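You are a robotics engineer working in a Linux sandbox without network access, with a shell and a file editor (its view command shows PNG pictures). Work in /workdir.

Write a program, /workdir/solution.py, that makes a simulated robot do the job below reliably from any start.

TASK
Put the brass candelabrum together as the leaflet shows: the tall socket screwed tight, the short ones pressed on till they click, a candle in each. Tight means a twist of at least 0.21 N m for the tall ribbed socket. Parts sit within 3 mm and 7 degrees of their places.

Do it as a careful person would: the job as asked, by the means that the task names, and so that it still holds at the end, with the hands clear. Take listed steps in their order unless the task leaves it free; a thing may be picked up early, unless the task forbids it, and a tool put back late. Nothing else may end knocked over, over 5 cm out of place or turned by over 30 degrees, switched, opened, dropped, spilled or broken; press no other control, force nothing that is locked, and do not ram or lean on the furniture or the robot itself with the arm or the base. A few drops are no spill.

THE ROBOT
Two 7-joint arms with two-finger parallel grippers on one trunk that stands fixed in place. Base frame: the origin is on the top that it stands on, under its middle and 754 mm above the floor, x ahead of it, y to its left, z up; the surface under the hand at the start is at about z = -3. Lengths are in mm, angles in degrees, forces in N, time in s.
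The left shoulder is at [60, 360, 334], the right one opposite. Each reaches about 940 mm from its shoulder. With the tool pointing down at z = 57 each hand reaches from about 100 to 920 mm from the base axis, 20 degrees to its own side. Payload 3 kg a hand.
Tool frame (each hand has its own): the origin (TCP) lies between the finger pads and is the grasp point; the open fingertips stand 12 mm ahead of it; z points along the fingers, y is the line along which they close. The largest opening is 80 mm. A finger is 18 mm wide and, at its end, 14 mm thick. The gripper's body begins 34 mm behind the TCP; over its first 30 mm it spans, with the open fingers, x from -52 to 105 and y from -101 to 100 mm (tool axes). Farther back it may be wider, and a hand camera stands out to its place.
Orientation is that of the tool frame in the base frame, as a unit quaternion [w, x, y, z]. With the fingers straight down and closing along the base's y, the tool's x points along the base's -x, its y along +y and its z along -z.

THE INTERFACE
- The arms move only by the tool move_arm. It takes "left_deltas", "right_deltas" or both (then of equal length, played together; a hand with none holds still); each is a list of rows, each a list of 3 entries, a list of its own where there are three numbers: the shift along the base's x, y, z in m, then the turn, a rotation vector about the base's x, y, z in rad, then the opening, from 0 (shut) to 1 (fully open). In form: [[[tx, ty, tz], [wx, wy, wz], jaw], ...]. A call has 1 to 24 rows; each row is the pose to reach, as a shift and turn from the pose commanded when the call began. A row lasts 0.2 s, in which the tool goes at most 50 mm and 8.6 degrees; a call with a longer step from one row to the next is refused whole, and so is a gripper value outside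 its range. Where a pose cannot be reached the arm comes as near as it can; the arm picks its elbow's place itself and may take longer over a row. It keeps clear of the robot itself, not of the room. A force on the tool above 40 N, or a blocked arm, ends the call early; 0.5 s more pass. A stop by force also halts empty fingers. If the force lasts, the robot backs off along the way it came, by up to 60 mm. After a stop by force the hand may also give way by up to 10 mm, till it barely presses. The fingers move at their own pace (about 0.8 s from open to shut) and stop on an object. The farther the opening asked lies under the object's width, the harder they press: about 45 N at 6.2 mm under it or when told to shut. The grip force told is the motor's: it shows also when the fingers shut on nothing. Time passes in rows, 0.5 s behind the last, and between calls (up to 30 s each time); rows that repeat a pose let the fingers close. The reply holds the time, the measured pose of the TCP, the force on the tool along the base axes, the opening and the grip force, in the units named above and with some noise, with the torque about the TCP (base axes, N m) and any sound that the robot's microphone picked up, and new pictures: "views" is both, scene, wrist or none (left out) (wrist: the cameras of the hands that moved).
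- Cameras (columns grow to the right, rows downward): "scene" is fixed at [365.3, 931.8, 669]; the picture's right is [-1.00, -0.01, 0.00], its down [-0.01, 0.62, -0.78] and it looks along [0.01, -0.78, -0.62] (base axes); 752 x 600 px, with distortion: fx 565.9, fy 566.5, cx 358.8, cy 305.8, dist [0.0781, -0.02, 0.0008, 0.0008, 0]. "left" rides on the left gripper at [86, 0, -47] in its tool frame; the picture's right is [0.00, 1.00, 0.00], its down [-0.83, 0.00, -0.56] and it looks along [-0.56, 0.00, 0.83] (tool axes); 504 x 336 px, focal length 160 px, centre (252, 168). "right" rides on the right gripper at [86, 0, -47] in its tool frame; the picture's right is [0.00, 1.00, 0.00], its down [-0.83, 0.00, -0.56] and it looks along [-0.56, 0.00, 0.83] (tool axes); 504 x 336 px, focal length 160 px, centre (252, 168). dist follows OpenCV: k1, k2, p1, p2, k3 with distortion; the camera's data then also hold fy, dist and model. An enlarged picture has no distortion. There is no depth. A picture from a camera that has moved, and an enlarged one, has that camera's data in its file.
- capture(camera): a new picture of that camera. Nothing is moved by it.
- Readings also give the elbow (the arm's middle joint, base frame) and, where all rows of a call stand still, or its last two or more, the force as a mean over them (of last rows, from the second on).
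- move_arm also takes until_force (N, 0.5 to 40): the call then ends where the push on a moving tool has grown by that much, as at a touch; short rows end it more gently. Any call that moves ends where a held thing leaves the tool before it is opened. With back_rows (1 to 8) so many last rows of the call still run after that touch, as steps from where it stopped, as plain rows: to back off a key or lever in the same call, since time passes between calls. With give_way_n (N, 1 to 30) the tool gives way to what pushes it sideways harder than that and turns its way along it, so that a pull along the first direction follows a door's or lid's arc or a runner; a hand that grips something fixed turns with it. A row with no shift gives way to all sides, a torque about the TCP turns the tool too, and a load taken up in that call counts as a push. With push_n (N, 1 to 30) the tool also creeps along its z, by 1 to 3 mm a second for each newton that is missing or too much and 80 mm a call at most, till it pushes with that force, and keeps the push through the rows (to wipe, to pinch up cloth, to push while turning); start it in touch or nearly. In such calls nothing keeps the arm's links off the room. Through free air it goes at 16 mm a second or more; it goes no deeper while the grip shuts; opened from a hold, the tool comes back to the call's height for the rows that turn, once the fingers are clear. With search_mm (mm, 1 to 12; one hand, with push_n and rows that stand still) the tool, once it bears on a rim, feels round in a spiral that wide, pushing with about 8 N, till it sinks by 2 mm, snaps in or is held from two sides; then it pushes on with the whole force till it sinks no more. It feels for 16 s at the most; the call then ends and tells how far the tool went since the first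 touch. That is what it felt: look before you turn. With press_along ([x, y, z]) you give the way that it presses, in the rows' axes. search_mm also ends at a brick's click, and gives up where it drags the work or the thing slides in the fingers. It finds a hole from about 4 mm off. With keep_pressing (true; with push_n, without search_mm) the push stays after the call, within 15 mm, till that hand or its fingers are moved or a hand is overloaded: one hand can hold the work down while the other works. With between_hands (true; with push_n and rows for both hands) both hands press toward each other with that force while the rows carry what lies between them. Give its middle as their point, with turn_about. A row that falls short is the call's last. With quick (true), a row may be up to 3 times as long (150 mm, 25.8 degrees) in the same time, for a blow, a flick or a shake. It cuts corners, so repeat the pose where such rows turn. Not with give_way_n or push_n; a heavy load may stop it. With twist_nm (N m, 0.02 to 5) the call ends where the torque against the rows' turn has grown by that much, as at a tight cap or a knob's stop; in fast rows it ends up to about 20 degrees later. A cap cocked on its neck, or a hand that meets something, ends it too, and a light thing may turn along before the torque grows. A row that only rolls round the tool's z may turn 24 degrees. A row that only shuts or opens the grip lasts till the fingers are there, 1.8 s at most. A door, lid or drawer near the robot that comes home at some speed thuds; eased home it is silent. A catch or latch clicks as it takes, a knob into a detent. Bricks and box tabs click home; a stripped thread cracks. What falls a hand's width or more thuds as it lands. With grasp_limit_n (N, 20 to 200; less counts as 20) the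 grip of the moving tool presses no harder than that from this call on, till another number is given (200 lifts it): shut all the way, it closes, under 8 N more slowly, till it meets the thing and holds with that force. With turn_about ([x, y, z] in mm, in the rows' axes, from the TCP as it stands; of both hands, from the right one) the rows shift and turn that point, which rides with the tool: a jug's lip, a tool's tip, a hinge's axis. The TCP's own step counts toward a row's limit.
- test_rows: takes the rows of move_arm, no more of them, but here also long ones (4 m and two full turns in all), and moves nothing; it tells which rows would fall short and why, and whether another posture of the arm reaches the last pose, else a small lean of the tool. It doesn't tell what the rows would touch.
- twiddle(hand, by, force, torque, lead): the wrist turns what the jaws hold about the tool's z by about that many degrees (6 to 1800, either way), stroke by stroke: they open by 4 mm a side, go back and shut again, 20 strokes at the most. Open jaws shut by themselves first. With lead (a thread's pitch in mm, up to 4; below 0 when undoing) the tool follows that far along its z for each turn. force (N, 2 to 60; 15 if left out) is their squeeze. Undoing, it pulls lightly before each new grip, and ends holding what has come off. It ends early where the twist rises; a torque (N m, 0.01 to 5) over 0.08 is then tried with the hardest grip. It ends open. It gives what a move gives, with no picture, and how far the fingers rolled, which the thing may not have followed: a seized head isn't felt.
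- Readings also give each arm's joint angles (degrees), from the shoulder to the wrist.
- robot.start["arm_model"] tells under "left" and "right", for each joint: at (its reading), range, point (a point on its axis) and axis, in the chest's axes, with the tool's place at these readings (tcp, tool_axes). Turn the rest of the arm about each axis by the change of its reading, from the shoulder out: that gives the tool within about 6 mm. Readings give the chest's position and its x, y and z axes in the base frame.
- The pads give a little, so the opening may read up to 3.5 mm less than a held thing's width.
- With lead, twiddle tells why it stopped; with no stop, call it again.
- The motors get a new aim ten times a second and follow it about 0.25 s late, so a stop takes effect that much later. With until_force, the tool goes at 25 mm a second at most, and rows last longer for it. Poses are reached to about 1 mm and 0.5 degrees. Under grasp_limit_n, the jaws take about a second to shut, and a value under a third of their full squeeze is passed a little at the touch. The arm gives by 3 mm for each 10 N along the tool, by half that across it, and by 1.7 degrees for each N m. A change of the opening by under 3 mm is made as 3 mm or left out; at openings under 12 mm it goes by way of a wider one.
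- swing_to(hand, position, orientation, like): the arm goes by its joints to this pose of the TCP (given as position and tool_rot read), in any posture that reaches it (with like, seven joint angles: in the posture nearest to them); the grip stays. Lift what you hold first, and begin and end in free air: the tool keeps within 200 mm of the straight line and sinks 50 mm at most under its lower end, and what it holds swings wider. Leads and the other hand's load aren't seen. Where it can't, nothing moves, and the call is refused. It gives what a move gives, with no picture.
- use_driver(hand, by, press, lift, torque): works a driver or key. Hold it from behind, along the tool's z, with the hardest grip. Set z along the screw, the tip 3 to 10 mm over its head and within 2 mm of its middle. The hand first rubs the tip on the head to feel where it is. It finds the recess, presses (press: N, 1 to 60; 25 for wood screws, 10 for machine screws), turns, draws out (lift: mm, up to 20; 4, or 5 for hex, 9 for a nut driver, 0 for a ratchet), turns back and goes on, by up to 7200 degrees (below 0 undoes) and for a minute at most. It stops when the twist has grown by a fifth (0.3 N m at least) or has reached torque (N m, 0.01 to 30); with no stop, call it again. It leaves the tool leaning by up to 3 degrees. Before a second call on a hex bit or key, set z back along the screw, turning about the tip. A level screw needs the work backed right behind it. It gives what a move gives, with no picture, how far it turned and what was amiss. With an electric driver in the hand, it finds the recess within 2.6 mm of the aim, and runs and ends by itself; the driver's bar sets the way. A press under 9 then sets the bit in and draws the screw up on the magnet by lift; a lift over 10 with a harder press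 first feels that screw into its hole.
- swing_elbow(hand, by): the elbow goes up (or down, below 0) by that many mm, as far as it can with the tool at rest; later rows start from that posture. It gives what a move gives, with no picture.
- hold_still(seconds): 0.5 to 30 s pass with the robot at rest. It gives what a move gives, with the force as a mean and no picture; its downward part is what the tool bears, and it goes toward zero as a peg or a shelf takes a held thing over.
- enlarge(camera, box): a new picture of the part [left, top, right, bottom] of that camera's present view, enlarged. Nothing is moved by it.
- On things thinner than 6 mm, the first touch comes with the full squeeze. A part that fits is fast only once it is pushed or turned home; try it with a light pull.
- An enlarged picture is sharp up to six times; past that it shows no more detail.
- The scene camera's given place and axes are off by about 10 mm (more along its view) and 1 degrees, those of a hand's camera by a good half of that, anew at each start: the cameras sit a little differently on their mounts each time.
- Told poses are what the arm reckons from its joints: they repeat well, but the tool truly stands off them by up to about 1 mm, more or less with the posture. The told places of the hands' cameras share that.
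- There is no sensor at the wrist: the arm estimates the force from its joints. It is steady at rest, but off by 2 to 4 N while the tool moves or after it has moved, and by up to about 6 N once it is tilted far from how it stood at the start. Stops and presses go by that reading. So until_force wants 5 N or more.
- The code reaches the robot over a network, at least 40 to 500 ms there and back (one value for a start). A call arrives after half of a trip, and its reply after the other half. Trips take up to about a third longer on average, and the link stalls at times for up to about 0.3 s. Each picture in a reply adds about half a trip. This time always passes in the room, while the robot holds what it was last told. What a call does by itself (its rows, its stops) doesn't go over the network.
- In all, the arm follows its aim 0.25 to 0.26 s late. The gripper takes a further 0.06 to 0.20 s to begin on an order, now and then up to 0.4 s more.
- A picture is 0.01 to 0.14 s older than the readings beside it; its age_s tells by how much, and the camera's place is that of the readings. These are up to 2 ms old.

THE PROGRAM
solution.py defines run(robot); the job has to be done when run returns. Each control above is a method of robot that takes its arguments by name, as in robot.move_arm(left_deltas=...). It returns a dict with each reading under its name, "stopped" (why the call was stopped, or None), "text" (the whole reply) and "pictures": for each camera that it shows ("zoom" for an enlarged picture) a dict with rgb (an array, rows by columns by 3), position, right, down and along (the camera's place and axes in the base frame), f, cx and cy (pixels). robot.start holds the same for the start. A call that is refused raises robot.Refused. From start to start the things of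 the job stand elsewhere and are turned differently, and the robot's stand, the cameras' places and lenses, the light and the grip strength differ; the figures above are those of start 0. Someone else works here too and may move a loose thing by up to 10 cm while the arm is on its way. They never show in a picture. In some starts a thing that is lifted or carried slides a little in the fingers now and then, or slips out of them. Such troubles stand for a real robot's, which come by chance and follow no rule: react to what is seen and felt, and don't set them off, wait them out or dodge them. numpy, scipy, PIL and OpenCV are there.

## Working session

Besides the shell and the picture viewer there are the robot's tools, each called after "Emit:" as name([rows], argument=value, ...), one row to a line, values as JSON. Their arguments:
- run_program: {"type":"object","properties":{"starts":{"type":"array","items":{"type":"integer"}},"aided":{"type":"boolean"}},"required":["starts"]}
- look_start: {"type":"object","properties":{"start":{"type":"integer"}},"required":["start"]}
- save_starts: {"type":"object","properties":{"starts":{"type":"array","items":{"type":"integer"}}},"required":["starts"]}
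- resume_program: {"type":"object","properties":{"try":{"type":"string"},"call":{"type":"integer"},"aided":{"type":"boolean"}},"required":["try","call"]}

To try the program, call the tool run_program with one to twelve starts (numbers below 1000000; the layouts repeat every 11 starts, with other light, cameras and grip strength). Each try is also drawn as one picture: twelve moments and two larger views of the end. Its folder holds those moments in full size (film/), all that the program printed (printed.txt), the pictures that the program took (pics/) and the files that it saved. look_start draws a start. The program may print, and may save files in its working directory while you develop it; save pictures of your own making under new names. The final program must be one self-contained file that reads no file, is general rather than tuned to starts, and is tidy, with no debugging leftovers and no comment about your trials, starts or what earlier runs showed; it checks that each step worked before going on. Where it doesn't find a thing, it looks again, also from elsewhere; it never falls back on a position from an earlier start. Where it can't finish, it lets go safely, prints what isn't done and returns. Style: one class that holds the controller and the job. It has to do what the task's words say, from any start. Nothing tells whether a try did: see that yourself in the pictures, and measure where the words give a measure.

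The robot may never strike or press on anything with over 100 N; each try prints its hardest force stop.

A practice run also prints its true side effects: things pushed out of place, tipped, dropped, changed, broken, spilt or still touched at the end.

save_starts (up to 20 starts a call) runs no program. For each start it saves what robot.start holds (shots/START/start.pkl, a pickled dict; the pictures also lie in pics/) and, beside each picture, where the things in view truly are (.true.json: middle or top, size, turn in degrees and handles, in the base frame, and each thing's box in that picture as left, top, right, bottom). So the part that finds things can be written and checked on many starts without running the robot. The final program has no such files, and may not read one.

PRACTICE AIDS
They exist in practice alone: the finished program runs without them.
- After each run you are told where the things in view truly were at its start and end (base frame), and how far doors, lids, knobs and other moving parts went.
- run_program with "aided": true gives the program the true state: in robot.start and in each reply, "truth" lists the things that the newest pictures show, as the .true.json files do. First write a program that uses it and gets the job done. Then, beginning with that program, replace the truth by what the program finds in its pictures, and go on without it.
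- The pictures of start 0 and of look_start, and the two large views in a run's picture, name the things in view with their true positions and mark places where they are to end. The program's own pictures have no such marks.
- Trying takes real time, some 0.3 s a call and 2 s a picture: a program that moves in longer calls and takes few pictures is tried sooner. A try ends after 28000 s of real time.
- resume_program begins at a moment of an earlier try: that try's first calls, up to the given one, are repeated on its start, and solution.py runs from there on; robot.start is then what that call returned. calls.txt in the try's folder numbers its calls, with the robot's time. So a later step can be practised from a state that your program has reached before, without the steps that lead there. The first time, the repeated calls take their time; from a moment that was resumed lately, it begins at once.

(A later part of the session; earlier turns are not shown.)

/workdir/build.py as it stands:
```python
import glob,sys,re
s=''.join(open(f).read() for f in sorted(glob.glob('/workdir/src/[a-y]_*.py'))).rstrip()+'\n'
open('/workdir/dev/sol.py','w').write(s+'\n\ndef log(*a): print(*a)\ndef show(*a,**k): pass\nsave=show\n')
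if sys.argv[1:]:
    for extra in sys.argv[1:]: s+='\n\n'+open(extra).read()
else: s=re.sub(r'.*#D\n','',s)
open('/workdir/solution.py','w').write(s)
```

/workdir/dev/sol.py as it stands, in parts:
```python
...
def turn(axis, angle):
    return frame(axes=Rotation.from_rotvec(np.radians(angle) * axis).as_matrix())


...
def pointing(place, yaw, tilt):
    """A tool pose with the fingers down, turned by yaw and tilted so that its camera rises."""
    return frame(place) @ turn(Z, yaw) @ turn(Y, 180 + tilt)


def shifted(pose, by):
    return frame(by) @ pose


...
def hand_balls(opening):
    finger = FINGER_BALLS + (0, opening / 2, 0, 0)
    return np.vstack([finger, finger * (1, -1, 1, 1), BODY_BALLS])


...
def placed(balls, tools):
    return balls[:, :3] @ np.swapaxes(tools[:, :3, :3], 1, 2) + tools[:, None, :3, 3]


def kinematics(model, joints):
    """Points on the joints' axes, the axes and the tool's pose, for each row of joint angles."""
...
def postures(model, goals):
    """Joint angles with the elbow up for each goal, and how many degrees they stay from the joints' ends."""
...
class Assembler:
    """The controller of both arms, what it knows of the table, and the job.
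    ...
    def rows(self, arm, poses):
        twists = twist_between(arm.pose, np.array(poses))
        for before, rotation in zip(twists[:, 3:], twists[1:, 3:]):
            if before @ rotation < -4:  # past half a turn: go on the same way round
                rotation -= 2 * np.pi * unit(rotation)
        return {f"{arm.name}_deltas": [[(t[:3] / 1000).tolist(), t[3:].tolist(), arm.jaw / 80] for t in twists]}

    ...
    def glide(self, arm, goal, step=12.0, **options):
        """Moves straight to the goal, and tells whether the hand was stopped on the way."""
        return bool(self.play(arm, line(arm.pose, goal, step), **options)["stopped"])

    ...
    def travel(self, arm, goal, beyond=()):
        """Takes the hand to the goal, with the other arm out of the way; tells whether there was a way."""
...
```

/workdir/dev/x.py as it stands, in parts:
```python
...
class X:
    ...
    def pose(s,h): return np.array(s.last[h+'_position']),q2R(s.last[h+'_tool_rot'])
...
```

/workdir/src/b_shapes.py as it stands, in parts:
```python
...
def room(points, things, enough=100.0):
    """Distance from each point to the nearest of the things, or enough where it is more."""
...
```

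```bash
cd /workdir; cat src/k_*.py; ls dev runs
```

```text
    # --------------------------------------------------------------------------------- job

    def fetch(self, kind, targets):
        """Gets a part into a hand so that it can be set into one of the targets, and gives that arm."""
        for _ in range(10):
            items = [item for item in self.loose if item.kind == kind]
            if not items:
                raise RuntimeError(f"no {kind} is in sight")
            direct = self.plans(items, targets, 0.7 * np.arange(len(targets)), PARTS[kind].lean)
            plan = self.take(plan for plan in direct if plan.cost < 16)
            if not plan:
                plans = [plan for plan in direct if plan.cost >= 16] + self.plans(items, *self.stopovers(kind, targets))
                plan = self.take(sorted(plans, key=lambda plan: plan.cost))
            if not plan:
                others, item = self.in_the_way(items)
                self.clear_away([other for other in others if other.kind == others[0].kind], [middle(item)])
            elif any(plan is each for each in direct):
                return plan.arm
            else:
                self.set_down(plan.arm, plan.goals)
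        raise RuntimeError(f"the {kind} cannot be got into the hand the right way round")

    def clear_away(self, items, avoid=()):
        """Moves one of the parts to a free spot, away from the places to avoid."""
        plan = self.take(self.plans(items, *self.stopovers(items[0].kind, avoid=avoid)))
        if not plan:
            raise RuntimeError(f"the {items[0].kind} that is in the way cannot be grasped")
        self.set_down(plan.arm, plan.goals)

    def aim(self, arm, seat):
        """Brings the held part just over its seat, by what the camera shows of both; gives the pose to lower it to."""
        near = seat.tip - 10 * Z, 32
        target, first = self.bring(arm, seat.targets, seat.tip)
        views = [first] + self.glances(arm, near[0], 80)
        self.measure_grip(arm)
        for view, aside in product(views, (-1.5, 1.5)):
            view.blinds.append(thing(seat.kind, view.tool @ frame(aside * Y + X) @ arm.grip))
        group = [thing(item.kind, item.pose) for item in self.built]
        guide = group[self.built.index(seat.guide)]
        score = fit(group, views, (), (5, 2), (3, 3, 1), within=near)
        log("aim %.2f" % score, (guide.pose - seat.guide.pose)[:3, 3])  #D
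        score = max(score, fit([guide], views, group, (1.5, 1), (1, 1, 0.5), within=(seat.tip, 20)))
        shift = (guide.pose - seat.guide.pose)[:3, 3]
        log("aim %.2f" % score, shift)  #D
        show("aim " + seat.kind, views, group, (), near)  #D
        if score < 0.4:
            raise RuntimeError(f"the place for the {seat.kind} is not where it was")
        return shifted(target, shift)

    def insert(self, arm, seat):
        """Lowers the held part onto its seat; a socket stops a little higher, where its thread or catch begins."""
        for attempt in range(3):
            target = self.aim(arm, seat)
            tool = target @ inverse(arm.grip)
            for over, step in ((7, 3), (3, 2)):
                self.glide(arm, shifted(tool, (seat.tip[2] - target[2, 3] + over) * Z), step)
            log("off", twist_between(tool, arm.pose) * np.repeat((1, 57.3), 3))  #D
            self.glide(arm, shifted(tool, -Z), 2, until_force=7)
            log("end", twist_between(tool, arm.pose) * np.repeat((1, 57.3), 3))  #D
            deep = max(tool[2, 3] + 4, tool[2, 3] + (seat.tip - target[:3, 3])[2] - (2.5 if "socket" in seat.kind else 35))
            if attempt and arm.pose[2, 3] > deep:
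                self.feel_in(arm)
            if arm.pose[2, 3] < deep:
                return
            self.withdraw(arm)
        raise RuntimeError(f"the {seat.kind} does not go onto its seat")

    def feel_in(self, arm):
        """Works a part that bears on a rim or a corner into its place."""
        down = dict(push_n=8, press_along=[0, 0, -1])
        self.play(arm, [arm.pose] * 4, search_mm=4, **down)
        if arm.held.kind == "arm":
            part = arm.pose @ arm.grip
            self.play(arm, [part @ turn(Z, 6 * np.sin(i * np.pi / 12)) @ inverse(arm.grip) for i in range(24)], **down)

    def screw(self, arm):
        """Screws the held socket down, till it bears more than the twist asked for without turning on."""
        for _ in range(6):
            reply = self.read(self.robot.twiddle(hand=arm.name, by=1800, force=20, torque=1.4 * TIGHT, lead=1.25))
            if reply["stopped"]:
                self.set_jaw(arm, 0)
                idle = arm.torque[2]
                for _ in range(3):
                    self.play(arm, [arm.pose @ turn(Z, 0.7)] * 5)
                    if arm.torque[2] - idle > 1.2 * TIGHT:
                        return
        raise RuntimeError("the tall socket does not get tight")

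    def press(self, arm):
        """Presses the held socket down till it clicks."""
        for force in (12, 20, 30, 30):
            reply = self.play(arm, [arm.pose] * 10, push_n=force, press_along=[0, 0, -1])
            if "click" in reply["text"]:
                return
        save(self, "stop")  #D
        raise SystemExit("the short socket does not click")

    def check(self, arm, item, seat):
        """Looks whether a part that was let go sits on its seat, and then counts it as built."""
        form = item.form
        views = self.glances(arm, carry(seat.pose, form.middle), 2 * form.half.max() + 50)
        rises = np.arange(0, max((item.pose - seat.pose)[2, 3], 0) + 12, 4)
        guesses = [thing(item.kind, shifted(seat.pose, rise * Z)) for rise in rises]
        for guess in guesses:
            guess.score = fit([guess], views, self.screens(item), (4, 2, 1), (2, 2, 1.5), (1, 1, 3))
        best = max(guesses, key=lambda guess: guess.score + 0.03 * (guess is guesses[0]))
        log("check", np.array([g.score for g in guesses]), twist_between(seat.pose, best.pose) * np.repeat((1, 57.3), 3))  #D
        show("check " + item.kind, views, [best], self.screens(item))  #D
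        item.pose = best.pose
        if best.score < 0.35 or np.linalg.norm((best.pose - seat.pose)[:3, 3]) > 4:
            save(self, "stop")  #D
            raise RuntimeError(f"the {item.kind} does not sit in its place")
        item.pose = seat.pose
        self.loose.remove(item)
        self.built.append(item)
        return item

    def add(self, kind, guide, offset, depth):
        """Sets a part at an offset from its guide, which it first meets depth mm higher; gives the part."""
        save(self, kind)  #D
        for _ in range(TRIES):
            pose = guide.pose @ offset
            seat = Record(kind=kind, guide=guide, pose=pose, tip=carry(pose, depth * Z),
                          targets=[shifted(pose, short * Z) for short in np.arange(0, np.clip(depth - 35, 1, 60), 5)])
            try:
                arm = self.fetch(kind, seat.targets)
                self.insert(arm, seat)
                if kind == "tall socket":
                    self.screw(arm)
                elif kind == "short socket":
                    self.press(arm)
                return self.check(arm, self.let_go(arm), seat)
            except RuntimeError as trouble:
                log("TROUBLE", trouble)  #D
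                save(self, "trouble")  #D
                reason = trouble
                self.recover()
        raise RuntimeError(reason)

    def free_hands(self):
        """Takes both hands off the work, and sets down what they hold."""
        for arm in self.arms:
            if not arm.held and arm.jaw < arm.opening - 3:
                self.set_jaw(arm, arm.opening + PLAY)
            if not arm.resting:
                self.withdraw(arm)
            if arm.held:
                poses, onward = self.stopovers(arm.held.kind)
                self.set_down(arm, [poses[i] for i in np.argsort(onward)])

    def recover(self):
        """Looks anew where the hand last worked, and all over the table if a part is still missing."""
        places = [arm.pose[:3, 3] for arm in self.arms if not arm.resting]
        self.free_hands()
        for place in places:
            place = np.r_[place[:2], self.ground(place)]
            self.review(self.look_around(place), place, (170, 170, 0))
        if self.missing():
            self.review([view for arm in self.arms for view in self.overlook(arm, STATIONS)], *WORK_AREA)

    def find_square(self):
        """Finds how the foot's square stem is turned, from close by."""
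        arm, near, yaws = self.arms[0], (carry(self.foot.pose, 148 * Z), 30), []
        for side in (-30, 0, 30, 60):
            tool = pointing((0, 0, 0), side, 0)
            if self.travel(arm, shifted(tool, near[0] - carry(tool, np.array((25, 0, 70))))):
                views = [self.look(arm, near[0], 50)]
                guesses = [thing("foot", frame(self.foot.pose[:3, 3]) @ turn(Z, yaw)) for yaw in range(0, 90, 10)]
                best = max(guesses, key=lambda foot: fit([foot], views, (), (3, 1, 0.6, 0.6), (2, 2, 1), (0, 0, 8), near))
                yaws.append(heading(best.pose[:3, 0]))
                show("square", views, [best], (), near)  #D
        log("square", np.array(yaws))  #D
        if not yaws:
            raise RuntimeError("the foot's stem cannot be looked at")
        mean = np.angle(np.exp(4j * np.radians(yaws)).sum(), deg=True) / 4
        self.foot.pose = frame(self.foot.pose[:3, 3]) @ turn(Z, mean + np.median((yaws - mean + 45) % 90 - 45))

    def find_pegs(self, branches):
        """Finds how the arms have come to lie within their play on the stem."""
        arm = next(arm for arm in self.arms if not arm.resting)
        self.travel(arm, shifted(arm.pose, 50 * Z))
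        views = self.glances(arm, middle(branches[0]), 260)
        for branch in branches:
            guesses = [thing("arm", branch.pose @ turn(Z, yaw)) for yaw in (-4, -2, 0, 2, 4)]
            others = [item for item in self.built if item is not branch]
            best = max(guesses, key=lambda guess: fit([guess], views, others, (3, 2, 1), (2, 2, 1), (0, 0, 2)))
            log("pegs", twist_between(branch.pose, best.pose) * np.repeat((1, 57.3), 3))  #D
            branch.pose = frame(branch.pose[:3, 3], best.pose[:3, :3])
        show("pegs", views, branches, self.built)  #D

    def make_room(self):
        """Moves away the parts that could no longer be grasped once the arms are on."""
        crown = [thing("arm", self.foot.pose @ frame(z * Z) @ turn(Z, yaw)) for z, yaw in ((100, 0), (116, 90))]
        for item in list(self.loose):
            if item.kind not in ("column", "arm") and np.linalg.norm((item.pose - self.foot.pose)[:2, 3]) < 230:
                self.built += crown
                cost = min(self.stances(arm, item.kind, [item.pose], grips(item.kind), [item])[1].min()
                           for arm in self.arms)
                del self.built[-2:]
                if cost > 15:
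                    log("make room", item.kind, middle(item), cost)  #D
                    try:
                        self.clear_away([item])
                    except RuntimeError:
                        self.recover()

    def build(self):
        """The steps of the leaflet, in its order."""
        stack = (("column", 30, 0), ("arm", 100, 0), ("arm", 116, 90), ("ball", 132, 0), ("pan", 162, 0),
                 ("tall socket", 165, 0))
        stacked = [self.add(kind, self.foot, frame(z * Z) @ turn(Z, yaw), 175 - z) for kind, z, yaw in stack]
        self.find_pegs(stacked[1:3])
        pegs = list(product(stacked[1:3], (-100, 100)))
        for branch, x in pegs:
            self.add("pan", branch, frame((x, 0, 16)), 13.5)
        sockets = [self.add("short socket", branch, frame((x, 0, 19)), 10.5) for branch, x in pegs]
        for socket in sockets + stacked[-1:]:
            self.add("candle", socket, frame((socket.form.height - 22) * Z), 22)

    def run(self):
        self.survey()
        self.find_square()
        self.make_room()
        self.build()
        for arm in self.arms:
            self.rest(arm)


def run(robot):
    robot = Spy(robot)  #D
    Assembler(robot).run()
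dev:
cal.py
cal2.py
cal3.py
data.py
dbg.py
dv.py
ed.py
fing.py
ikid.py
ld.py
meas.py
off.py
orth.py
sol.py
t1.py
t2.py
t3.py
t4.py
t5.py
t6.py
t7.py
t8.py
t9.py
t_survey.py
t_x.py
top.py
x.py

runs:
002_start6
003_start6
004_start0
004_start1
004_start4
005_start10
005_start2
005_start3
005_start5
005_start6
005_start7
005_start8
005_start9
006_start8
007_start8
008_start8
009_start8
010_start0
011_start0
011_start1
011_start10
011_start2
011_start3
011_start4
011_start5
011_start6
011_start7
011_start8
011_start9
012_start2
012_start5
012_start8
013_start2
014_start2
014_start5
014_start8
```

View /workdir/start0/pics/000_scene.png

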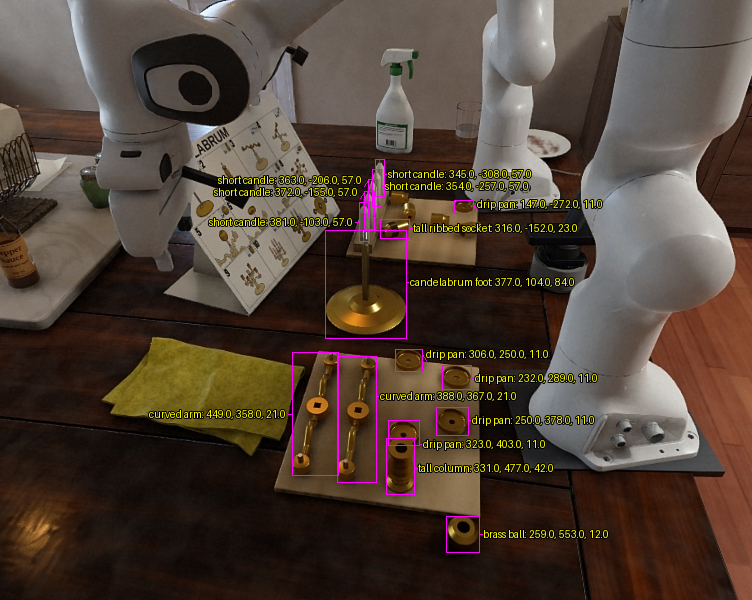

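```bash
cd /workdir; cat dev/ed.py dev/t_x.py dev/t9.py dev/off.py dev/dv.py; ls runs/014_start8 runs/014_start8/state runs/014_start2/state runs/014_start5/state; tail -30 runs/014_start8/log.txt | cut -c1-260
```

```text
def sub(f,a,b,n=1):
    f='/workdir/src/'+[x for x in __import__('os').listdir('/workdir/src') if x.startswith(f)][0]
    s=open(f).read(); assert a in s,(f,a); open(f,'w').write(s.replace(a,b) if n==0 else s.replace(a,b,n))
def run(robot):
    a = restore(robot, '012_start2/state/*'); arm = [x for x in a.arms if x.held][0]; R = a.robot
    for k in range(3):
        r = a.read(R.twiddle(hand=arm.name, by=1800, force=20, torque=0.3, lead=1.25)); log(r['text'][:200], '...', r['text'][-400:])
        if k == 0:
            v = a.look(arm, arm.pose[:3, 3] - 30 * Z, 100); show('tw', [v], [])
    a.set_jaw(arm, 0)
    for k in range(8):
        r = a.play(arm, [arm.pose @ turn(Z, 1)] * 4); log(heading(arm.pose[:3, 0]), arm.torque)
    a.set_jaw(arm, 40)
    a.play(arm, [arm.pose] * 4)
from off import *
sol.log=lambda*a:0
def d(p): return '%s%.0f t%.0f %s'%(p.arm.name[0],p.cost,angle_between(p.tool[:3,2],-Z),'w%d'%p.way.width if p.way.skew else 'l%d'%p.way.lean)
for s in map(int,sys.argv[1:]):
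    a,W,T=furnished(s); t=time.time(); out=[]
    for i in a.things(): i.form=SHAPES[i.kind]
    for arm in a.arms:
        arm.joints=postures(arm.model,arm.rest[None])[0][0]; arm.pose=arm.rest
    def add(kind,base,offset,depth):
        pose=base.pose@offset
        targets = [shifted(pose, short * Z) for short in range(0, 60, 5) if short < max(depth - 35, 1)]
        o=''
        for k in range(6):
            items=[i for i in a.loose if i.kind==kind]; it=items[0]
            plans=direct=a.plans(items,targets,lean=PARTS[kind].lean)
            if not direct or direct[0].cost>16:
                poses,on=a.stopovers(kind,targets); plans=sorted(direct+a.plans(items,poses,on),key=lambda p:p.cost)
            if not plans:
                try: others,item=a.in_the_way(items)
                except RuntimeError: o+='NONE %s %.0f'%([middle(i).round().tolist() for i in items],np.min(on)); break
                others=[x for x in others if x.kind==others[0].kind]
                poses,on=a.stopovers(others[0].kind,(),[middle(item)]); plans=a.plans(others,poses,on); o+='CLEAR '+others[0].kind
                if not plans: o+='FAIL'; break
            p=plans[0]; it=p.item
            if any(p is x for x in direct): 
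                if o or p.cost>11: o+=d(p)
                break
            o+='['+d(p)+' >%.0f]'%angle_between(p.goals[0][:3,2],Z); p.item.pose=p.goals[0]
        if o: out.append(kind[:5]+':'+o)
        a.loose.remove(it); it.pose=pose; a.built.append(it); return it
    B=[add(k,a.foot,frame(h*Z)@turn(Z,y),175-h) for k,h,y in (("column", 30, 0), ("arm", 100, 0), ("arm", 116, 90), ("ball", 132, 0), ("pan", 162, 0), ("tall socket", 165, 0))]
    for b in B[1:3]:
        for x in (-100,100): add('pan',b,frame((x,0,16)),13.5)
    S=[add('short socket',b,frame((x,0,19)),10.5) for b in B[1:3] for x in (-100,100)]
    for b in S: add('candle',b,frame(18*Z),22)
    add('candle',B[5],frame(34*Z),22)
    print(s,'%.0fs'%(time.time()-t),' | '.join(out),flush=True)
import os; os.environ["OPENBLAS_NUM_THREADS"]="1"
import sys,time; sys.path.insert(0,'/workdir/dev'); sys.path.insert(0,'/workdir')
from meas import *
import data
class Fake:
    def __init__(s,start): s.start=start
def setup(s,pre='011'):
    d=pickle.load(open(f'/workdir/runs/{pre}_start{s}/survey.pkl','rb')); a=Assembler(Fake(d['start']))
    for v in d['wide']+d['near']:
        v.arm=a.arms[v.hand=='right']; v.fields={}; v.blinds=[thing(*b) for b in v.blinds]; v.pose=v.told
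    return a,d['wide'],d['near'],data.truth(data.load(s%11))
def furnished(s):
    a,W,T=pickle.load(open(f'/workdir/v/F{s}.pkl','rb'))
    return a,W,T
import sys,glob; sys.path.insert(0,'/workdir'); import mont, numpy as np
from PIL import Image
ims=[]
for p in sys.argv[1:]:
    r,n=p.split(':')
    for f in sorted(glob.glob(f'/workdir/runs/{r}/dbg/*{n}*.jpg')):
        im=np.array(Image.open(f)); w=504 if len(im)<400 else 1512; print(f[14:])
        ims+=[np.array(Image.fromarray(im[:,i:i+w]).resize((504,336) if w==504 else (756,336))) for i in range(0,im.shape[1],w)]
mont.mont(ims,'/workdir/v/a.png',3 if max(i.shape[1] for i in ims)==504 else 2, 1 if len(ims)<7 else .75)
runs/014_start2/state:
0075.pkl
0111.pkl
0147.pkl
0182.pkl
0237.pkl
0274.pkl
0339.pkl
0555.pkl
0593.pkl
0626.pkl
0650.pkl
0708.pkl
0757.pkl

runs/014_start5/state:
0072.pkl
0108.pkl
0144.pkl
0180.pkl
0213.pkl
0246.pkl
0334.pkl
0365.pkl
0403.pkl
0411.pkl
0476.pkl
0481.pkl

runs/014_start8:
calls.txt
dbg
film
film.png
log.txt
pics
printed.txt
solution.py
state

runs/014_start8/state:
0073.pkl
0083.pkl
0145.pkl
0182.pkl
0219.pkl
0231.pkl
0294.pkl
0343.pkl
0433.pkl
0470.pkl
0505.pkl
0521.pkl
0586.pkl
0643.pkl
0693.pkl
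[667 t1048 c118]   . move_ar l 6  [198.5, 128.8, 171.5] F [0.3, -0.5, 2.7] T [-0.28, 0.08, 0.16] o 29.4 31.9 [ -15   53   91  146  -52  111 -164] 
[669 t1050 c118]   . move_ar l 3  [167.0, 138.2, 171.6] F [2.2, -1.7, 1.9] T [-0.1, 0.05, 0.09] o 29.4 32.0 [ -14   54   92  149  -49  110 -160] 
[670 t1050 c118] grip [0.92 0.88 0.88] [-0.92 -0.26  0.36  0.05 -0.1  -0.07]
[670 t1050 c118] aim 0.70 [0.51 0.65 0.51]
[670 t1050 c118] aim 0.82 [ 0.33 -0.09  0.07]
[671 t1051 c118]   . move_ar l 2  [167.5, 137.1, 167.0] F [1.2, -0.6, 4.3] T [-0.21, 0.08, 0.05] o 29.4 31.4 [ -13   54   91  149  -50  109 -160] 
[672 t1052 c118]   . move_ar l 3  [165.6, 137.9, 162.6] F [1.9, -0.9, 3.6] T [-0.34, 0.08, 0.41] o 29.4 32.1 [ -13   54   91  149  -50  108 -159] 
[672 t1052 c118] off [-1.04  0.35 13.24 -0.24 -0.29 -0.05]
[673 t1054 c118]   . move_ar l 8 {'until_force': 7} [166.5, 138.0, 158.2] F [2.9, -1.3, 2.8] T [-0.35, 0.11, 0.37] o 29.4 32.0 [ -13   54   90  149  -51  108 -159] {'stopped': 'stopped in row 4 (left hand): touch'}
[673 t1054 c118] end [-0.14  0.45  8.84 -0.32 -0.35 -0.09]
[674 t1055 c118]   . move_ar l 3  [165.9, 138.1, 178.6] F [1.0, -0.1, 0.6] T [-0.17, -0.02, -0.06] o 29.4 31.7 [ -15   54   94  149  -48  110 -160] 
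[674 t1055 c118] bring 5.0 [166.31 137.64 149.3 ] [ 0.24  0.75 -0.62] [-0.19 -0.59 -0.79]
[676 t1058 c118]   . move_ar l 12  [118.8, 152.4, 216.5] F [2.2, -0.7, 2.5] T [-0.16, -0.01, 0.31] o 29.4 32.0 [ -16   54  103  151  -39  112 -155] 
[678 t1061 c118]   . move_ar l 6  [166.6, 138.6, 171.7] F [-0.3, -0.8, 4.1] T [-0.44, -0.03, -0.1] o 29.4 32.0 [ -14   53   92  149  -49  109 -160] 
[680 t1062 c118]   . move_ar l 3  [136.0, 147.5, 171.9] F [2.8, -0.9, 2.6] T [-0.22, -0.01, 0.38] o 29.4 32.1 [ -12   53   94  151  -46  108 -156] 
[683 t1064 c118]   . move_ar l 6  [197.4, 129.0, 171.7] F [0.8, -0.7, 3.1] T [-0.39, -0.11, 0.14] o 29.4 32.1 [ -15   53   91  146  -52  111 -164] 
[685 t1066 c118]   . move_ar l 3  [166.3, 138.6, 171.9] F [2.8, -0.2, 3.0] T [-0.17, 0.06, 0.24] o 29.4 32.7 [ -14   53   93  149  -49  109 -160] 
[686 t1066 c119] grip [0.92 0.89 0.88] [ 0.22  0.33  0.18  0.03  0.03 -0.04]
[686 t1066 c119] aim 0.70 [0.6  1.06 0.59]
[686 t1066 c119] aim 0.79 [0.46 0.35 0.13]
[687 t1068 c119]   . move_ar l 2  [167.2, 138.2, 166.7] F [0.7, -0.2, 2.9] T [-0.31, -0.04, 0.21] o 29.4 32.0 [ -14   53   92  149  -50  109 -160] 
[688 t1069 c119]   . move_ar l 2  [166.8, 137.5, 163.4] F [2.4, -0.4, 3.5] T [-0.27, 0.15, 0.27] o 29.4 32.1 [ -13   53   91  149  -50  108 -160] 
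[688 t1069 c119] off [-0.52 -0.28 13.69  0.09 -0.05  0.03]
[689 t1071 c119]   . move_ar l 8 {'until_force': 7} [167.0, 137.7, 155.2] F [1.4, -1.9, 1.3] T [-0.24, 0.06, 0.31] o 29.4 31.7 [ -12   53   89  149  -51  108 -160] {'stopped': 'stopped in row 7 (left hand): touch'}
[689 t1071 c119] end [-0.32 -0.08  5.49 -0.06 -0.03  0.02]
[690 t1073 c119]   . move_ar l 10 {'push_n': 12, 'press_along': [0, 0, -1]} [167.2, 137.6, 155.0] F [1.4, -0.4, 8.1] T [-0.18, -0.02, 0.24] o 29.4 32.2 [ -12   53   89  149  -51  108 -160] 
[691 t1076 c119]   . move_ar l 10 {'push_n': 20, 'press_along': [0, 0, -1]} [167.0, 137.4, 152.7] F [1.8, 1.7, 18.8] T [-0.24, 0.03, 0.29] o 29.4 31.8 [ -12   53   88  149  -51  108 -160] 
[692 t1079 c119]   . move_ar l 10 {'push_n': 30, 'press_along': [0, 0, -1]} [167.0, 137.5, 149.6] F [1.2, 4.1, 29.9] T [-0.21, -0.04, 0.3] o 29.4 32.4 [ -11   53   88  149  -51  107 -160] {'heard': 'snap'}
[693 t1081 c119]   . move_ar l 10 {'push_n': 30, 'press_along': [0, 0, -1]} [166.9, 137.5, 149.6] F [1.2, 4.7, 30.2] T [-0.4, -0.04, 0.34] o 29.4 32.3 [ -11   53   88  149  -52  107 -160] 
[693 t1081 c119] ===== stop
```

```bash
cd /workdir; grep -n "TROUBLE" runs/014_start{5,2}/log.txt; awk '/^\[39[0-9]|^\[40[0-9]|^\[41[0-2]/' runs/014_start5/log.txt | cut -c1-330 | tail -22; tail -14 runs/014_start5/log.txt | cut -c1-330
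```

```text
runs/014_start5/log.txt:341:[411 t711 c90] TROUBLE the pan is not where it was
runs/014_start5/log.txt:388:[481 t805 c95] TROUBLE the arm fell short of its goal
runs/014_start2/log.txt:577:[650 t735 c100] TROUBLE the pan is not where it was
[391 t677 c89] aim 0.89 [ 0.7  -0.52  0.36]
[392 t678 c89]   . move_ar l 2  [459.0, 39.8, 150.0] F [-1.4, 0.0, -1.4] T [0.06, -0.14, 0.1] o 42.3 26.1 [  5  16  31 129   7  45  52] 
[393 t680 c89]   . move_ar l 3  [459.0, 39.6, 145.8] F [-1.6, -0.1, -0.7] T [0.13, -0.16, 0.17] o 42.3 26.1 [  5  17  31 129   6  45  53] 
[393 t680 c89] off [ 0.03 -0.15 15.96  0.21  0.23  0.12]
[394 t682 c89]   . move_ar l 9 {'until_force': 7} [458.9, 39.8, 129.5] F [0.1, -1.3, -1.3] T [0.18, 0.06, -0.01] o 42.3 26.0 [  5  19  30 129   6  43  53] 
[394 t682 c89] end [-0.07  0.05 -0.34 -0.25  0.14  0.07]
[395 t684 c89]   . move_ar l 3  [458.8, 39.7, 129.5] F [0.6, -0.3, -3.1] T [0.09, 0.1, 0.04] o 51.2 0.0 [  6  19  30 130   5  42  53] 
[396 t685 c89]   . move_ar l 3  [463.9, 41.6, 148.7] F [-1.1, 0.2, -0.7] T [-0.01, -0.23, -0.09] o 51.2 0.1 [  5  16  30 129   6  45  52] 
[398 t687 c89]   . move_ar l 4  [451.5, 71.9, 173.3] F [-0.7, -0.4, -1.1] T [0.15, -0.18, -0.03] o 51.2 0.0 [  2   9  31 134  11  47  48] 
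[401 t690 c89]   . move_ar l 7  [476.1, 11.4, 149.0] F [-0.6, -1.3, -1.0] T [0.13, 0.05, 0.08] o 51.2 0.0 [  6  21  32 123   3  47  57] 
[403 t691 c89]   . move_ar l 3  [463.9, 42.0, 148.1] F [1.1, -0.3, -1.2] T [0.14, 0.03, 0.01] o 51.2 0.1 [  3  17  32 129   6  45  53] 
[403 t691 c90] check [0.85 0.85 0.84 0.42] [ 0.34 -0.95  0.62 -0.28  0.2  -0.  ]
[403 t691 c90] ===== pan
[403 t691 c90] plan pan right 9.3 [491.37 305.39  30.08] z [ 0.79 -0.18 -0.59] x [ 0.57 -0.13  0.81] lean 35 to [327.91 -14.9  128.74] [0. 0. 1.]
[405 t697 c90]   . move_ar l 20  [429.9, 660.2, 420.6] F [-0.8, 0.9, -2.3] T [0.02, -0.15, 0.05] o 51.2 0.1 [-36 -15  -3 122   0  73   1] 
[407 t704 c90]   . move_ar r 24  [667.0, -58.4, 364.8] F [0.2, 0.1, 0.4] T [0.07, -0.1, -0.13] o 52.1 0.0 [ 22  24  18  86 -46  80 -41] 
[408 t709 c90]   . move_ar r 23  [423.2, 269.4, 73.1] F [-1.4, 1.8, 1.0] T [0.28, -0.1, -0.36] o 52.1 0.1 [ 54  56  23  82 -84  72 -50] 
[410 t711 c90]   . move_ar r 6  [470.0, 310.6, 45.6] F [-0.2, 1.3, 1.5] T [0.14, 0.18, -0.23] o 52.1 0.1 [ 57  70  21  59 -83  71 -59] 
[411 t711 c90] refit 0.25 [-0.88 -0.83 -2.43] [-0.98  0.21 -0.  ]
[411 t711 c90] TROUBLE the pan is not where it was
[411 t711 c90] ===== trouble
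[412 t713 c90]   . move_ar r 3  [453.5, 313.7, 57.5] F [0.1, 1.0, 0.1] T [0.16, 0.1, -0.27] o 52.1 0.1 [ 57  68  22  62 -83  72 -58] 
[468 t788 c94]   . move_ar r 3  [327.9, -14.8, 142.0] F [-0.9, -0.2, -1.1] T [0.14, -0.03, -0.07] o 51.5 0.1 [ 42   2  10 150  -1  28 -45] 
[469 t790 c94]   . move_ar r 4  [327.6, -15.2, 172.0] F [-2.2, -1.5, -0.4] T [0.41, -0.05, -0.17] o 51.5 0.0 [ 42  -3  10 149   1  33 -46] 
[471 t791 c94]   . move_ar r 3  [296.2, -20.0, 171.8] F [1.2, -0.9, 0.1] T [0.36, 0.34, -0.04] o 51.5 0.0 [ 44  -6  12 154   2  32 -44] 
[474 t794 c94]   . move_ar r 6  [359.3, -10.8, 171.6] F [-0.4, 0.3, -0.7] T [-0.17, 0.06, 0.24] o 51.5 0.1 [ 41   1   9 145   0  34 -48] 
[476 t795 c94]   . move_ar r 3  [327.0, -15.0, 172.6] F [-1.4, 0.0, -0.3] T [-0.01, 0.12, -0.02] o 51.5 0.0 [ 42  -3  10 149   1  33 -46] 
[476 t795 c94] check [0.8  0.8  0.37] [-0.36 -0.42 -0.17 -0.24  0.12  0.  ]
[476 t795 c94] ===== pan
[476 t795 c95] plan pan right 10.1 [268.54 438.64  23.49] z [ 0.15  0.55 -0.82] x [0.21 0.79 0.57] lean 35 to [402.76 170.56 128.74] [0. 0. 1.]
[478 t802 c95]   . move_ar r 24  [318.5, 366.6, 133.4] F [0.3, -0.4, -1.3] T [0.34, 0.18, 0.05] o 51.5 0.1 [  58   45   12   96  -22    8 -158] 
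[479 t803 c95]   . move_ar r 2  [305.9, 386.4, 81.6] F [1.1, -0.7, -0.2] T [0.27, 0.23, 0.11] o 51.5 0.0 [  62   53    9   90  -25    3 -165] 
[481 t805 c95]   . move_ar r 6  [270.0, 420.7, 46.9] F [0.1, -0.8, 0.4] T [0.45, -0.05, 0.09] o 51.5 0.1 [  68   61    6   80  -25    4 -161] {'right hand out of reach, approached as far as the arm can': "row 6 (row 6: the arm would meet the robot's body; short by 7.0 mm and 0.0 degrees)"}
[481 t805 c95] TROUBLE the arm fell short of its goal
[481 t805 c95] ===== trouble
[482 t806 c95]   . move_ar r 3  [269.3, 418.5, 50.0] F [0.1, 0.0, 1.5] T [0.3, 0.19, 0.04] o 51.5 0.1 [  68   60    5   81  -25    4 -161] {'right hand out of reach, approached as far as the arm can': "row 1 (row 1: the arm would meet the robot's body; short by 3.0 mm and 0.0 degrees)"}
```

```bash
cd /workdir; awk '/^\[3[3-9][0-9] |^\[4[0-9][0-9] |^\[5[0-5][0-9] /' runs/014_start2/log.txt | grep -v "\. test" | cut -c1-250 | head -40;  grep "\. test" runs/014_start2/log.txt | cut -c17-200 | sort | uniq -c | sort -rn | head
```

```text
[330 t544 c77]   . move_ar r 3  [234.3, 92.5, 236.9] F [-0.2, 1.2, 0.2] T [-0.07, 0.05, 0.11] o 38.1 0.1 [ 36  -4  33 138   2  46 -92] 
[330 t544 c77] check [0.71 0.72 0.36] [ 0.47 -0.09  0.24  0.03  0.2   0.  ]
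[332 t545 c77]   . move_ar r 2  [234.1, 91.9, 287.7] F [-0.3, 0.0, -1.3] T [-0.19, -0.17, -0.07] o 38.1 0.1 [ 37  -9  32 134   5  53 -95] 
[334 t546 c77]   . move_ar r 3  [222.4, 62.3, 286.8] F [-0.7, 0.3, -1.2] T [-0.03, -0.06, 0.18] o 38.1 0.1 [ 38 -15  30 140   9  53 -98] 
[337 t548 c77]   . move_ar r 6  [246.4, 122.2, 288.1] F [-0.3, -1.4, -1.0] T [0.02, -0.25, 0.03] o 38.1 0.0 [ 36  -3  33 128   1  54 -92] 
[339 t550 c77]   . move_ar r 3  [233.1, 91.0, 287.5] F [0.5, 0.8, -1.9] T [-0.15, -0.05, 0.09] o 38.1 0.0 [ 37  -9  32 135   6  53 -95] 
[339 t550 c77] pegs [ 0.46 -0.7   0.32  0.    0.   -0.9 ]
[339 t550 c77] pegs [-0.03 -0.37 -0.58 -0.    0.    0.16]
[339 t550 c77] ===== pan
[339 t550 c78] plan pan right 8.7 [213.77 321.53  20.47] z [-0.42 -0.   -0.91] x [-0.91  0.    0.42] lean 25 to [142.95 134.68 110.56] [ 0. -0.  1.]
[380 t550 c80] plan pan right 8.9 [213.73 321.86  20.47] z [-0.41 -0.11 -0.91] x [-0.88 -0.23  0.42] lean 25 to [142.95 134.68 110.56] [ 0. -0.  1.]
[431 t550 c81] plan pan right 8.9 [213.77 321.53  21.57] z [-0.42 -0.   -0.91] x [-0.91  0.    0.42] lean 25 to [142.95 134.68 110.56] [ 0. -0.  1.]
[472 t550 c83] plan pan right 9.2 [213.73 321.86  21.57] z [-0.41 -0.11 -0.91] x [-0.88 -0.23  0.42] lean 25 to [142.95 134.68 110.56] [ 0. -0.  1.]
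[521 t550 c84] plan pan right 9.6 [213.77 321.53  20.47] z [-0.42 -0.   -0.91] x [ 0.91 -0.   -0.42] lean 25 to [142.95 134.68 110.56] [ 0. -0.  1.]
[523 t574 c85]   . move_ar r 12  [243.7, 372.5, 82.6] F [0.7, -1.1, 0.9] T [-0.01, 0.1, 0.08] o 52.1 0.1 [  55   67   30   56   -4   69 -109] 
[525 t576 c85]   . move_ar r 6  [222.8, 320.5, 40.7] F [-0.6, -0.1, 0.0] T [-0.02, -0.03, -0.02] o 52.1 0.1 [  49   60   30   80   -4   55 -110] 
[526 t576 c85] refit 0.76 [ 0.22  0.03 -0.18] [-0. -0.  1.]
[527 t577 c85]   . move_ar r 1  [223.4, 321.7, 40.6] F [-0.9, -1.2, 0.2] T [0.13, -0.14, -0.04] o 52.1 0.1 [  49   60   30   79   -4   56 -110] 
[528 t579 c85]   . move_ar r 6 {'until_force': 8} [213.4, 322.0, 20.3] F [1.7, -1.8, 1.7] T [0.22, 0.11, 0.12] o 52.1 0.1 [  50   62   30   79   -4   54 -110] 
[529 t580 c85]   . move_ar r 3  [213.3, 322.1, 20.3] F [1.6, -1.6, 1.4] T [0.21, 0.13, 0.13] o 43.0 42.3 [  50   62   30   79   -4   53 -110] 
[530 t582 c85]   . move_ar r 3  [213.5, 321.7, 40.4] F [-0.2, -1.0, -0.2] T [0.13, -0.05, -0.07] o 43.0 42.1 [  49   59   31   80   -4   54 -109] 
[530 t582 c85] bring 3.3 [142.77 133.89 125.99] [ 0.35  0.24 -0.91] [-0.74 -0.52 -0.42]
[532 t587 c85]   . move_ar r 24  [207.0, 172.9, 363.1] F [-1.0, 0.1, -2.0] T [-0.07, -0.18, 0.2] o 43.0 42.6 [ 56  -6  23 123 -21  54  14] 
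[533 t590 c85]   . move_ar r 10  [170.6, 93.8, 197.0] F [-1.3, 1.3, -1.1] T [-0.29, -0.18, 0.32] o 43.0 42.4 [ 40  -6  37 152 -43  19  80] 
[535 t592 c85]   . move_ar r 6  [143.9, 133.6, 150.8] F [-0.4, 1.3, -2.5] T [-0.09, -0.22, 0.23] o 43.0 42.5 [ 42  10  38 142 -66  26 103] 
[537 t593 c85]   . move_ar r 3  [124.7, 160.5, 151.0] F [-0.3, -0.3, -3.3] T [-0.01, -0.3, 0.31] o 43.0 43.1 [ 44  14  39 137 -66  30 104] 
[540 t595 c85]   . move_ar r 7  [162.4, 106.6, 151.2] F [-1.1, 3.4, -2.7] T [-0.59, -0.27, -0.06] o 43.0 42.8 [ 39   6  37 146 -67  21 102] 
[542 t596 c85]   . move_ar r 3  [143.7, 133.7, 150.8] F [-0.5, 0.5, -3.0] T [-0.09, -0.33, 0.27] o 43.0 43.0 [ 42  10  38 142 -67  25 104] 
[543 t596 c85] grip [0.85 0.72 0.78] [-1.22 -0.2   0.72  0.06  0.32 -0.03]
[543 t596 c85] aim 0.66 [ 0.36 -0.1  -0.36]
[543 t596 c85] aim 0.82 [ 0.37 -0.09 -0.37]
[544 t598 c85]   . move_ar r 2  [141.6, 133.1, 145.8] F [-0.4, 1.3, -1.0] T [-0.16, -0.23, 0.28] o 43.0 42.4 [ 42  11  38 142 -67  26 104] 
[545 t599 c85]   . move_ar r 2  [141.6, 134.4, 143.3] F [-0.5, 0.7, -1.5] T [-0.16, -0.34, 0.29] o 43.0 42.5 [ 42  11  37 141 -69  26 106] 
[545 t599 c85] off [ 0.09  0.88 17.56  0.2  -0.04 -0.28]
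[546 t602 c85]   . move_ar r 10 {'until_force': 7} [141.8, 133.6, 126.2] F [-0.6, 0.2, -0.7] T [-0.11, -0.26, 0.31] o 43.0 43.0 [ 43  14  36 140 -74  26 110] {'stopped': 'stopped in row 10 (right hand): touch'}
[546 t602 c85] end [0.29 0.08 0.46 0.16 0.19 0.08]
[547 t603 c85]   . move_ar r 3  [141.8, 133.6, 126.1] F [-0.9, 0.1, -1.2] T [-0.11, -0.25, 0.3] o 52.1 0.0 [ 43  14  36 140 -74  26 110] 
[548 t604 c85]   . move_ar r 3  [135.1, 127.9, 144.4] F [-0.7, 1.6, -1.7] T [-0.25, -0.2, 0.14] o 52.1 0.1 [ 42  10  38 143 -68  25 106] 
[550 t606 c85]   . move_ar r 3  [116.0, 153.9, 143.9] F [0.2, 0.0, -1.4] T [-0.02, -0.22, 0.18] o 52.1 0.1 [ 45  14  39 138 -67  29 106] 
[553 t608 c85]   . move_ar r 6  [153.8, 102.4, 144.8] F [-1.7, 1.8, -2.3] T [-0.46, -0.27, 0.16] o 52.1 0.0 [ 40   6  36 147 -69  21 105] 
     14  . test {'right hand would fall short': "row 13, 14, 15 (row 13: the arm would meet the robot's body; short by 10.0 mm and 0.0 degrees; no clear posture reaches the last pose from here
     10  . test {'right hand would fall short': "row 14, 15, 16 (row 14: the arm would meet the robot's body; short by 10.0 mm and 0.0 degrees; no clear posture reaches the last pose from here
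      8  . test {'right hand would fall short': "row 18 (row 18: the arm would meet the robot's body; short by 21.0 mm and 0.0 degrees; no clear posture reaches the last pose from here; it doe
      8  . test {'right hand would fall short': "row 16 (row 16: the arm would meet the robot's body; short by 21.0 mm and 0.0 degrees; no clear posture reaches the last pose from here; it doe
      7  . test {'right hand would fall short': "row 16, 17 (row 16: the arm would meet the robot's body; short by 8.0 mm and 0.0 degrees; no clear posture reaches the last pose from here; it 
      6  . test {'right hand would fall short': "row 15, 16 (row 15: the arm would meet the robot's body; short by 12.0 mm and 0.0 degrees; no clear posture reaches the last pose from here; it
      6  . test {'right hand would fall short': "row 15, 16 (row 15: the arm would meet the robot's body; short by 11.0 mm and 0.0 degrees; no clear posture reaches the last pose from here; it
      6  . test {'right hand would fall short': "row 13 (row 13: the arm would meet the robot's body; short by 28.0 mm and 0.0 degrees; no clear posture reaches the last pose from here; it doe
      6  . test {'right hand would fall short': "row 13 (row 13: the arm would meet the robot's body; short by 27.0 mm and 0.0 degrees; no clear posture reaches the last pose from here; it doe
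      5  . test {'right hand would fall short': "row 16, 17 (row 16: the arm would meet the robot's body; short by 10.0 mm and 0.0 degrees; no clear posture reaches the last pose from here; it
```

```bash
cd /workdir; cat > dev/t_x.py <<'E'
import re
def run(robot):
    a = Assembler(robot); rng = np.random.default_rng(0); out = []
    for arm in a.arms:
        arm.jaw = 50.; a.glide(arm, shifted(arm.pose, (400 - arm.pose[2, 3]) * Z), 40)
    for arm in a.arms[::-1]:
        a.travel(arm, pointing((420, 150 * arm.side, 380), 0, 0))
        for f, fix in enumerate(a.fixtures):
            n = 0
            for trial in range(3000):
                if n >= 70: break
                b = np.radians(rng.uniform(-85, 85)); way = np.array([np.cos(b), np.sin(b), 0]); z = rng.choice([20, 30, 80, 130], p=[.4, .3, .1, .2])
                R = turn(Z, rng.uniform(0, 360)) @ turn(X, rng.uniform(0, 55)) @ pointing((0, 0, 0), rng.uniform(0, 360), 0)
                rs = np.arange(420, 40, -4.); T = np.array([shifted(R, fix.pose[:3, 3] + r * way + z * Z) for r in rs])
                balls = hand_balls(50); P = placed(balls, T)
                if (P[0, :, 2] - balls[:, 3]).min() < 0: continue
                g = (room(P, a.fixtures, 200) - balls[:, 3]).min(1); k = np.argmax(g < -6)
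                if k < 18: continue
                T = T[k - 17:k + 1]; J, spare = postures(arm.model, T[[0, -1]])
                if spare.min() < 3: continue
                course = kinematics(arm.model, arm.joints + np.outer(np.linspace(0, 1, 7)[1:], J[0] - arm.joints))[2]
                r = robot.test_rows(**a.rows(arm, list(course) + list(T)))
                e = [v for k, v in r.items() if 'would fall short' in k]
                out.append((arm.name, f, course, T, e, arm.joints, arm.model)); n += 1
    pickle.dump(out, open('probe.pkl', 'wb'))
E
python3 build.py dev/dbg.py dev/t_x.py
```

```text
(no output)
```

Emit:
run_program(starts=[8], aided=true)

```text
start 8: the program ran to its end; ended at 107 s after 374 calls; force stops 0; side effects: none; picture: runs/015_start8/film.png
truly, at the start (base frame, mm): candelabrum foot middle [263.0, 109.0, 86.0], turned -109.0 degrees; tall column middle [262.0, 530.0, 44.0], turned 55.0 degrees; brass ball middle [202.0, 529.0, 24.0], turned -2.0 degrees; curved arm middle [422.0, 411.0, 24.0], turned -96.0 degrees; curved arm middle [360.0, 417.0, 24.0], turned -96.0 degrees; drip pan middle [295.0, 449.0, 13.0], turned -96.0 degrees; short candle middle [371.0, -52.0, 59.0], turned -96.0 degrees; drip pan middle [288.0, 374.0, 13.0], turned -96.0 degrees; short candle middle [366.0, -104.0, 59.0], turned -96.0 degrees; drip pan middle [189.0, 433.0, 13.0], turned -10.0 degrees; short candle middle [360.0, -156.0, 59.0], turned -96.0 degrees; drip pan middle [226.0, 291.0, 12.0], turned -50.0 degrees; short candle middle [355.0, -207.0, 59.0], turned -96.0 degrees; short candle middle [350.0, -259.0, 59.0], turned -96.0 degrees; tall ribbed socket middle [253.0, -68.0, 25.0], turned 89.0 degrees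; short socket middle [310.0, -72.0, 24.0], turned -148.0 degrees
truly, at the end (base frame, mm): candelabrum foot middle [263.0, 109.0, 86.0], turned -109.0 degrees; tall column middle [262.0, 530.0, 44.0], turned 55.0 degrees; brass ball middle [202.0, 529.0, 24.0], turned -2.0 degrees; curved arm middle [422.0, 411.0, 24.0], turned -96.0 degrees; curved arm middle [360.0, 417.0, 24.0], turned -96.0 degrees; drip pan middle [295.0, 449.0, 13.0], turned -96.0 degrees; short candle middle [371.0, -52.0, 59.0], turned -96.0 degrees; drip pan middle [288.0, 374.0, 13.0], turned -96.0 degrees; short candle middle [366.0, -104.0, 59.0], turned -96.0 degrees; drip pan middle [189.0, 433.0, 13.0], turned -10.0 degrees; short candle middle [360.0, -156.0, 59.0], turned -96.0 degrees; drip pan middle [226.0, 291.0, 12.0], turned -50.0 degrees; short candle middle [355.0, -207.0, 59.0], turned -96.0 degrees; short candle middle [350.0, -259.0, 59.0], turned -96.0 degrees; tall ribbed socket middle [253.0, -68.0, 25.0], turned 89.0 degrees; short socket middle [310.0, -72.0, 24.0], turned -148.0 degrees
```

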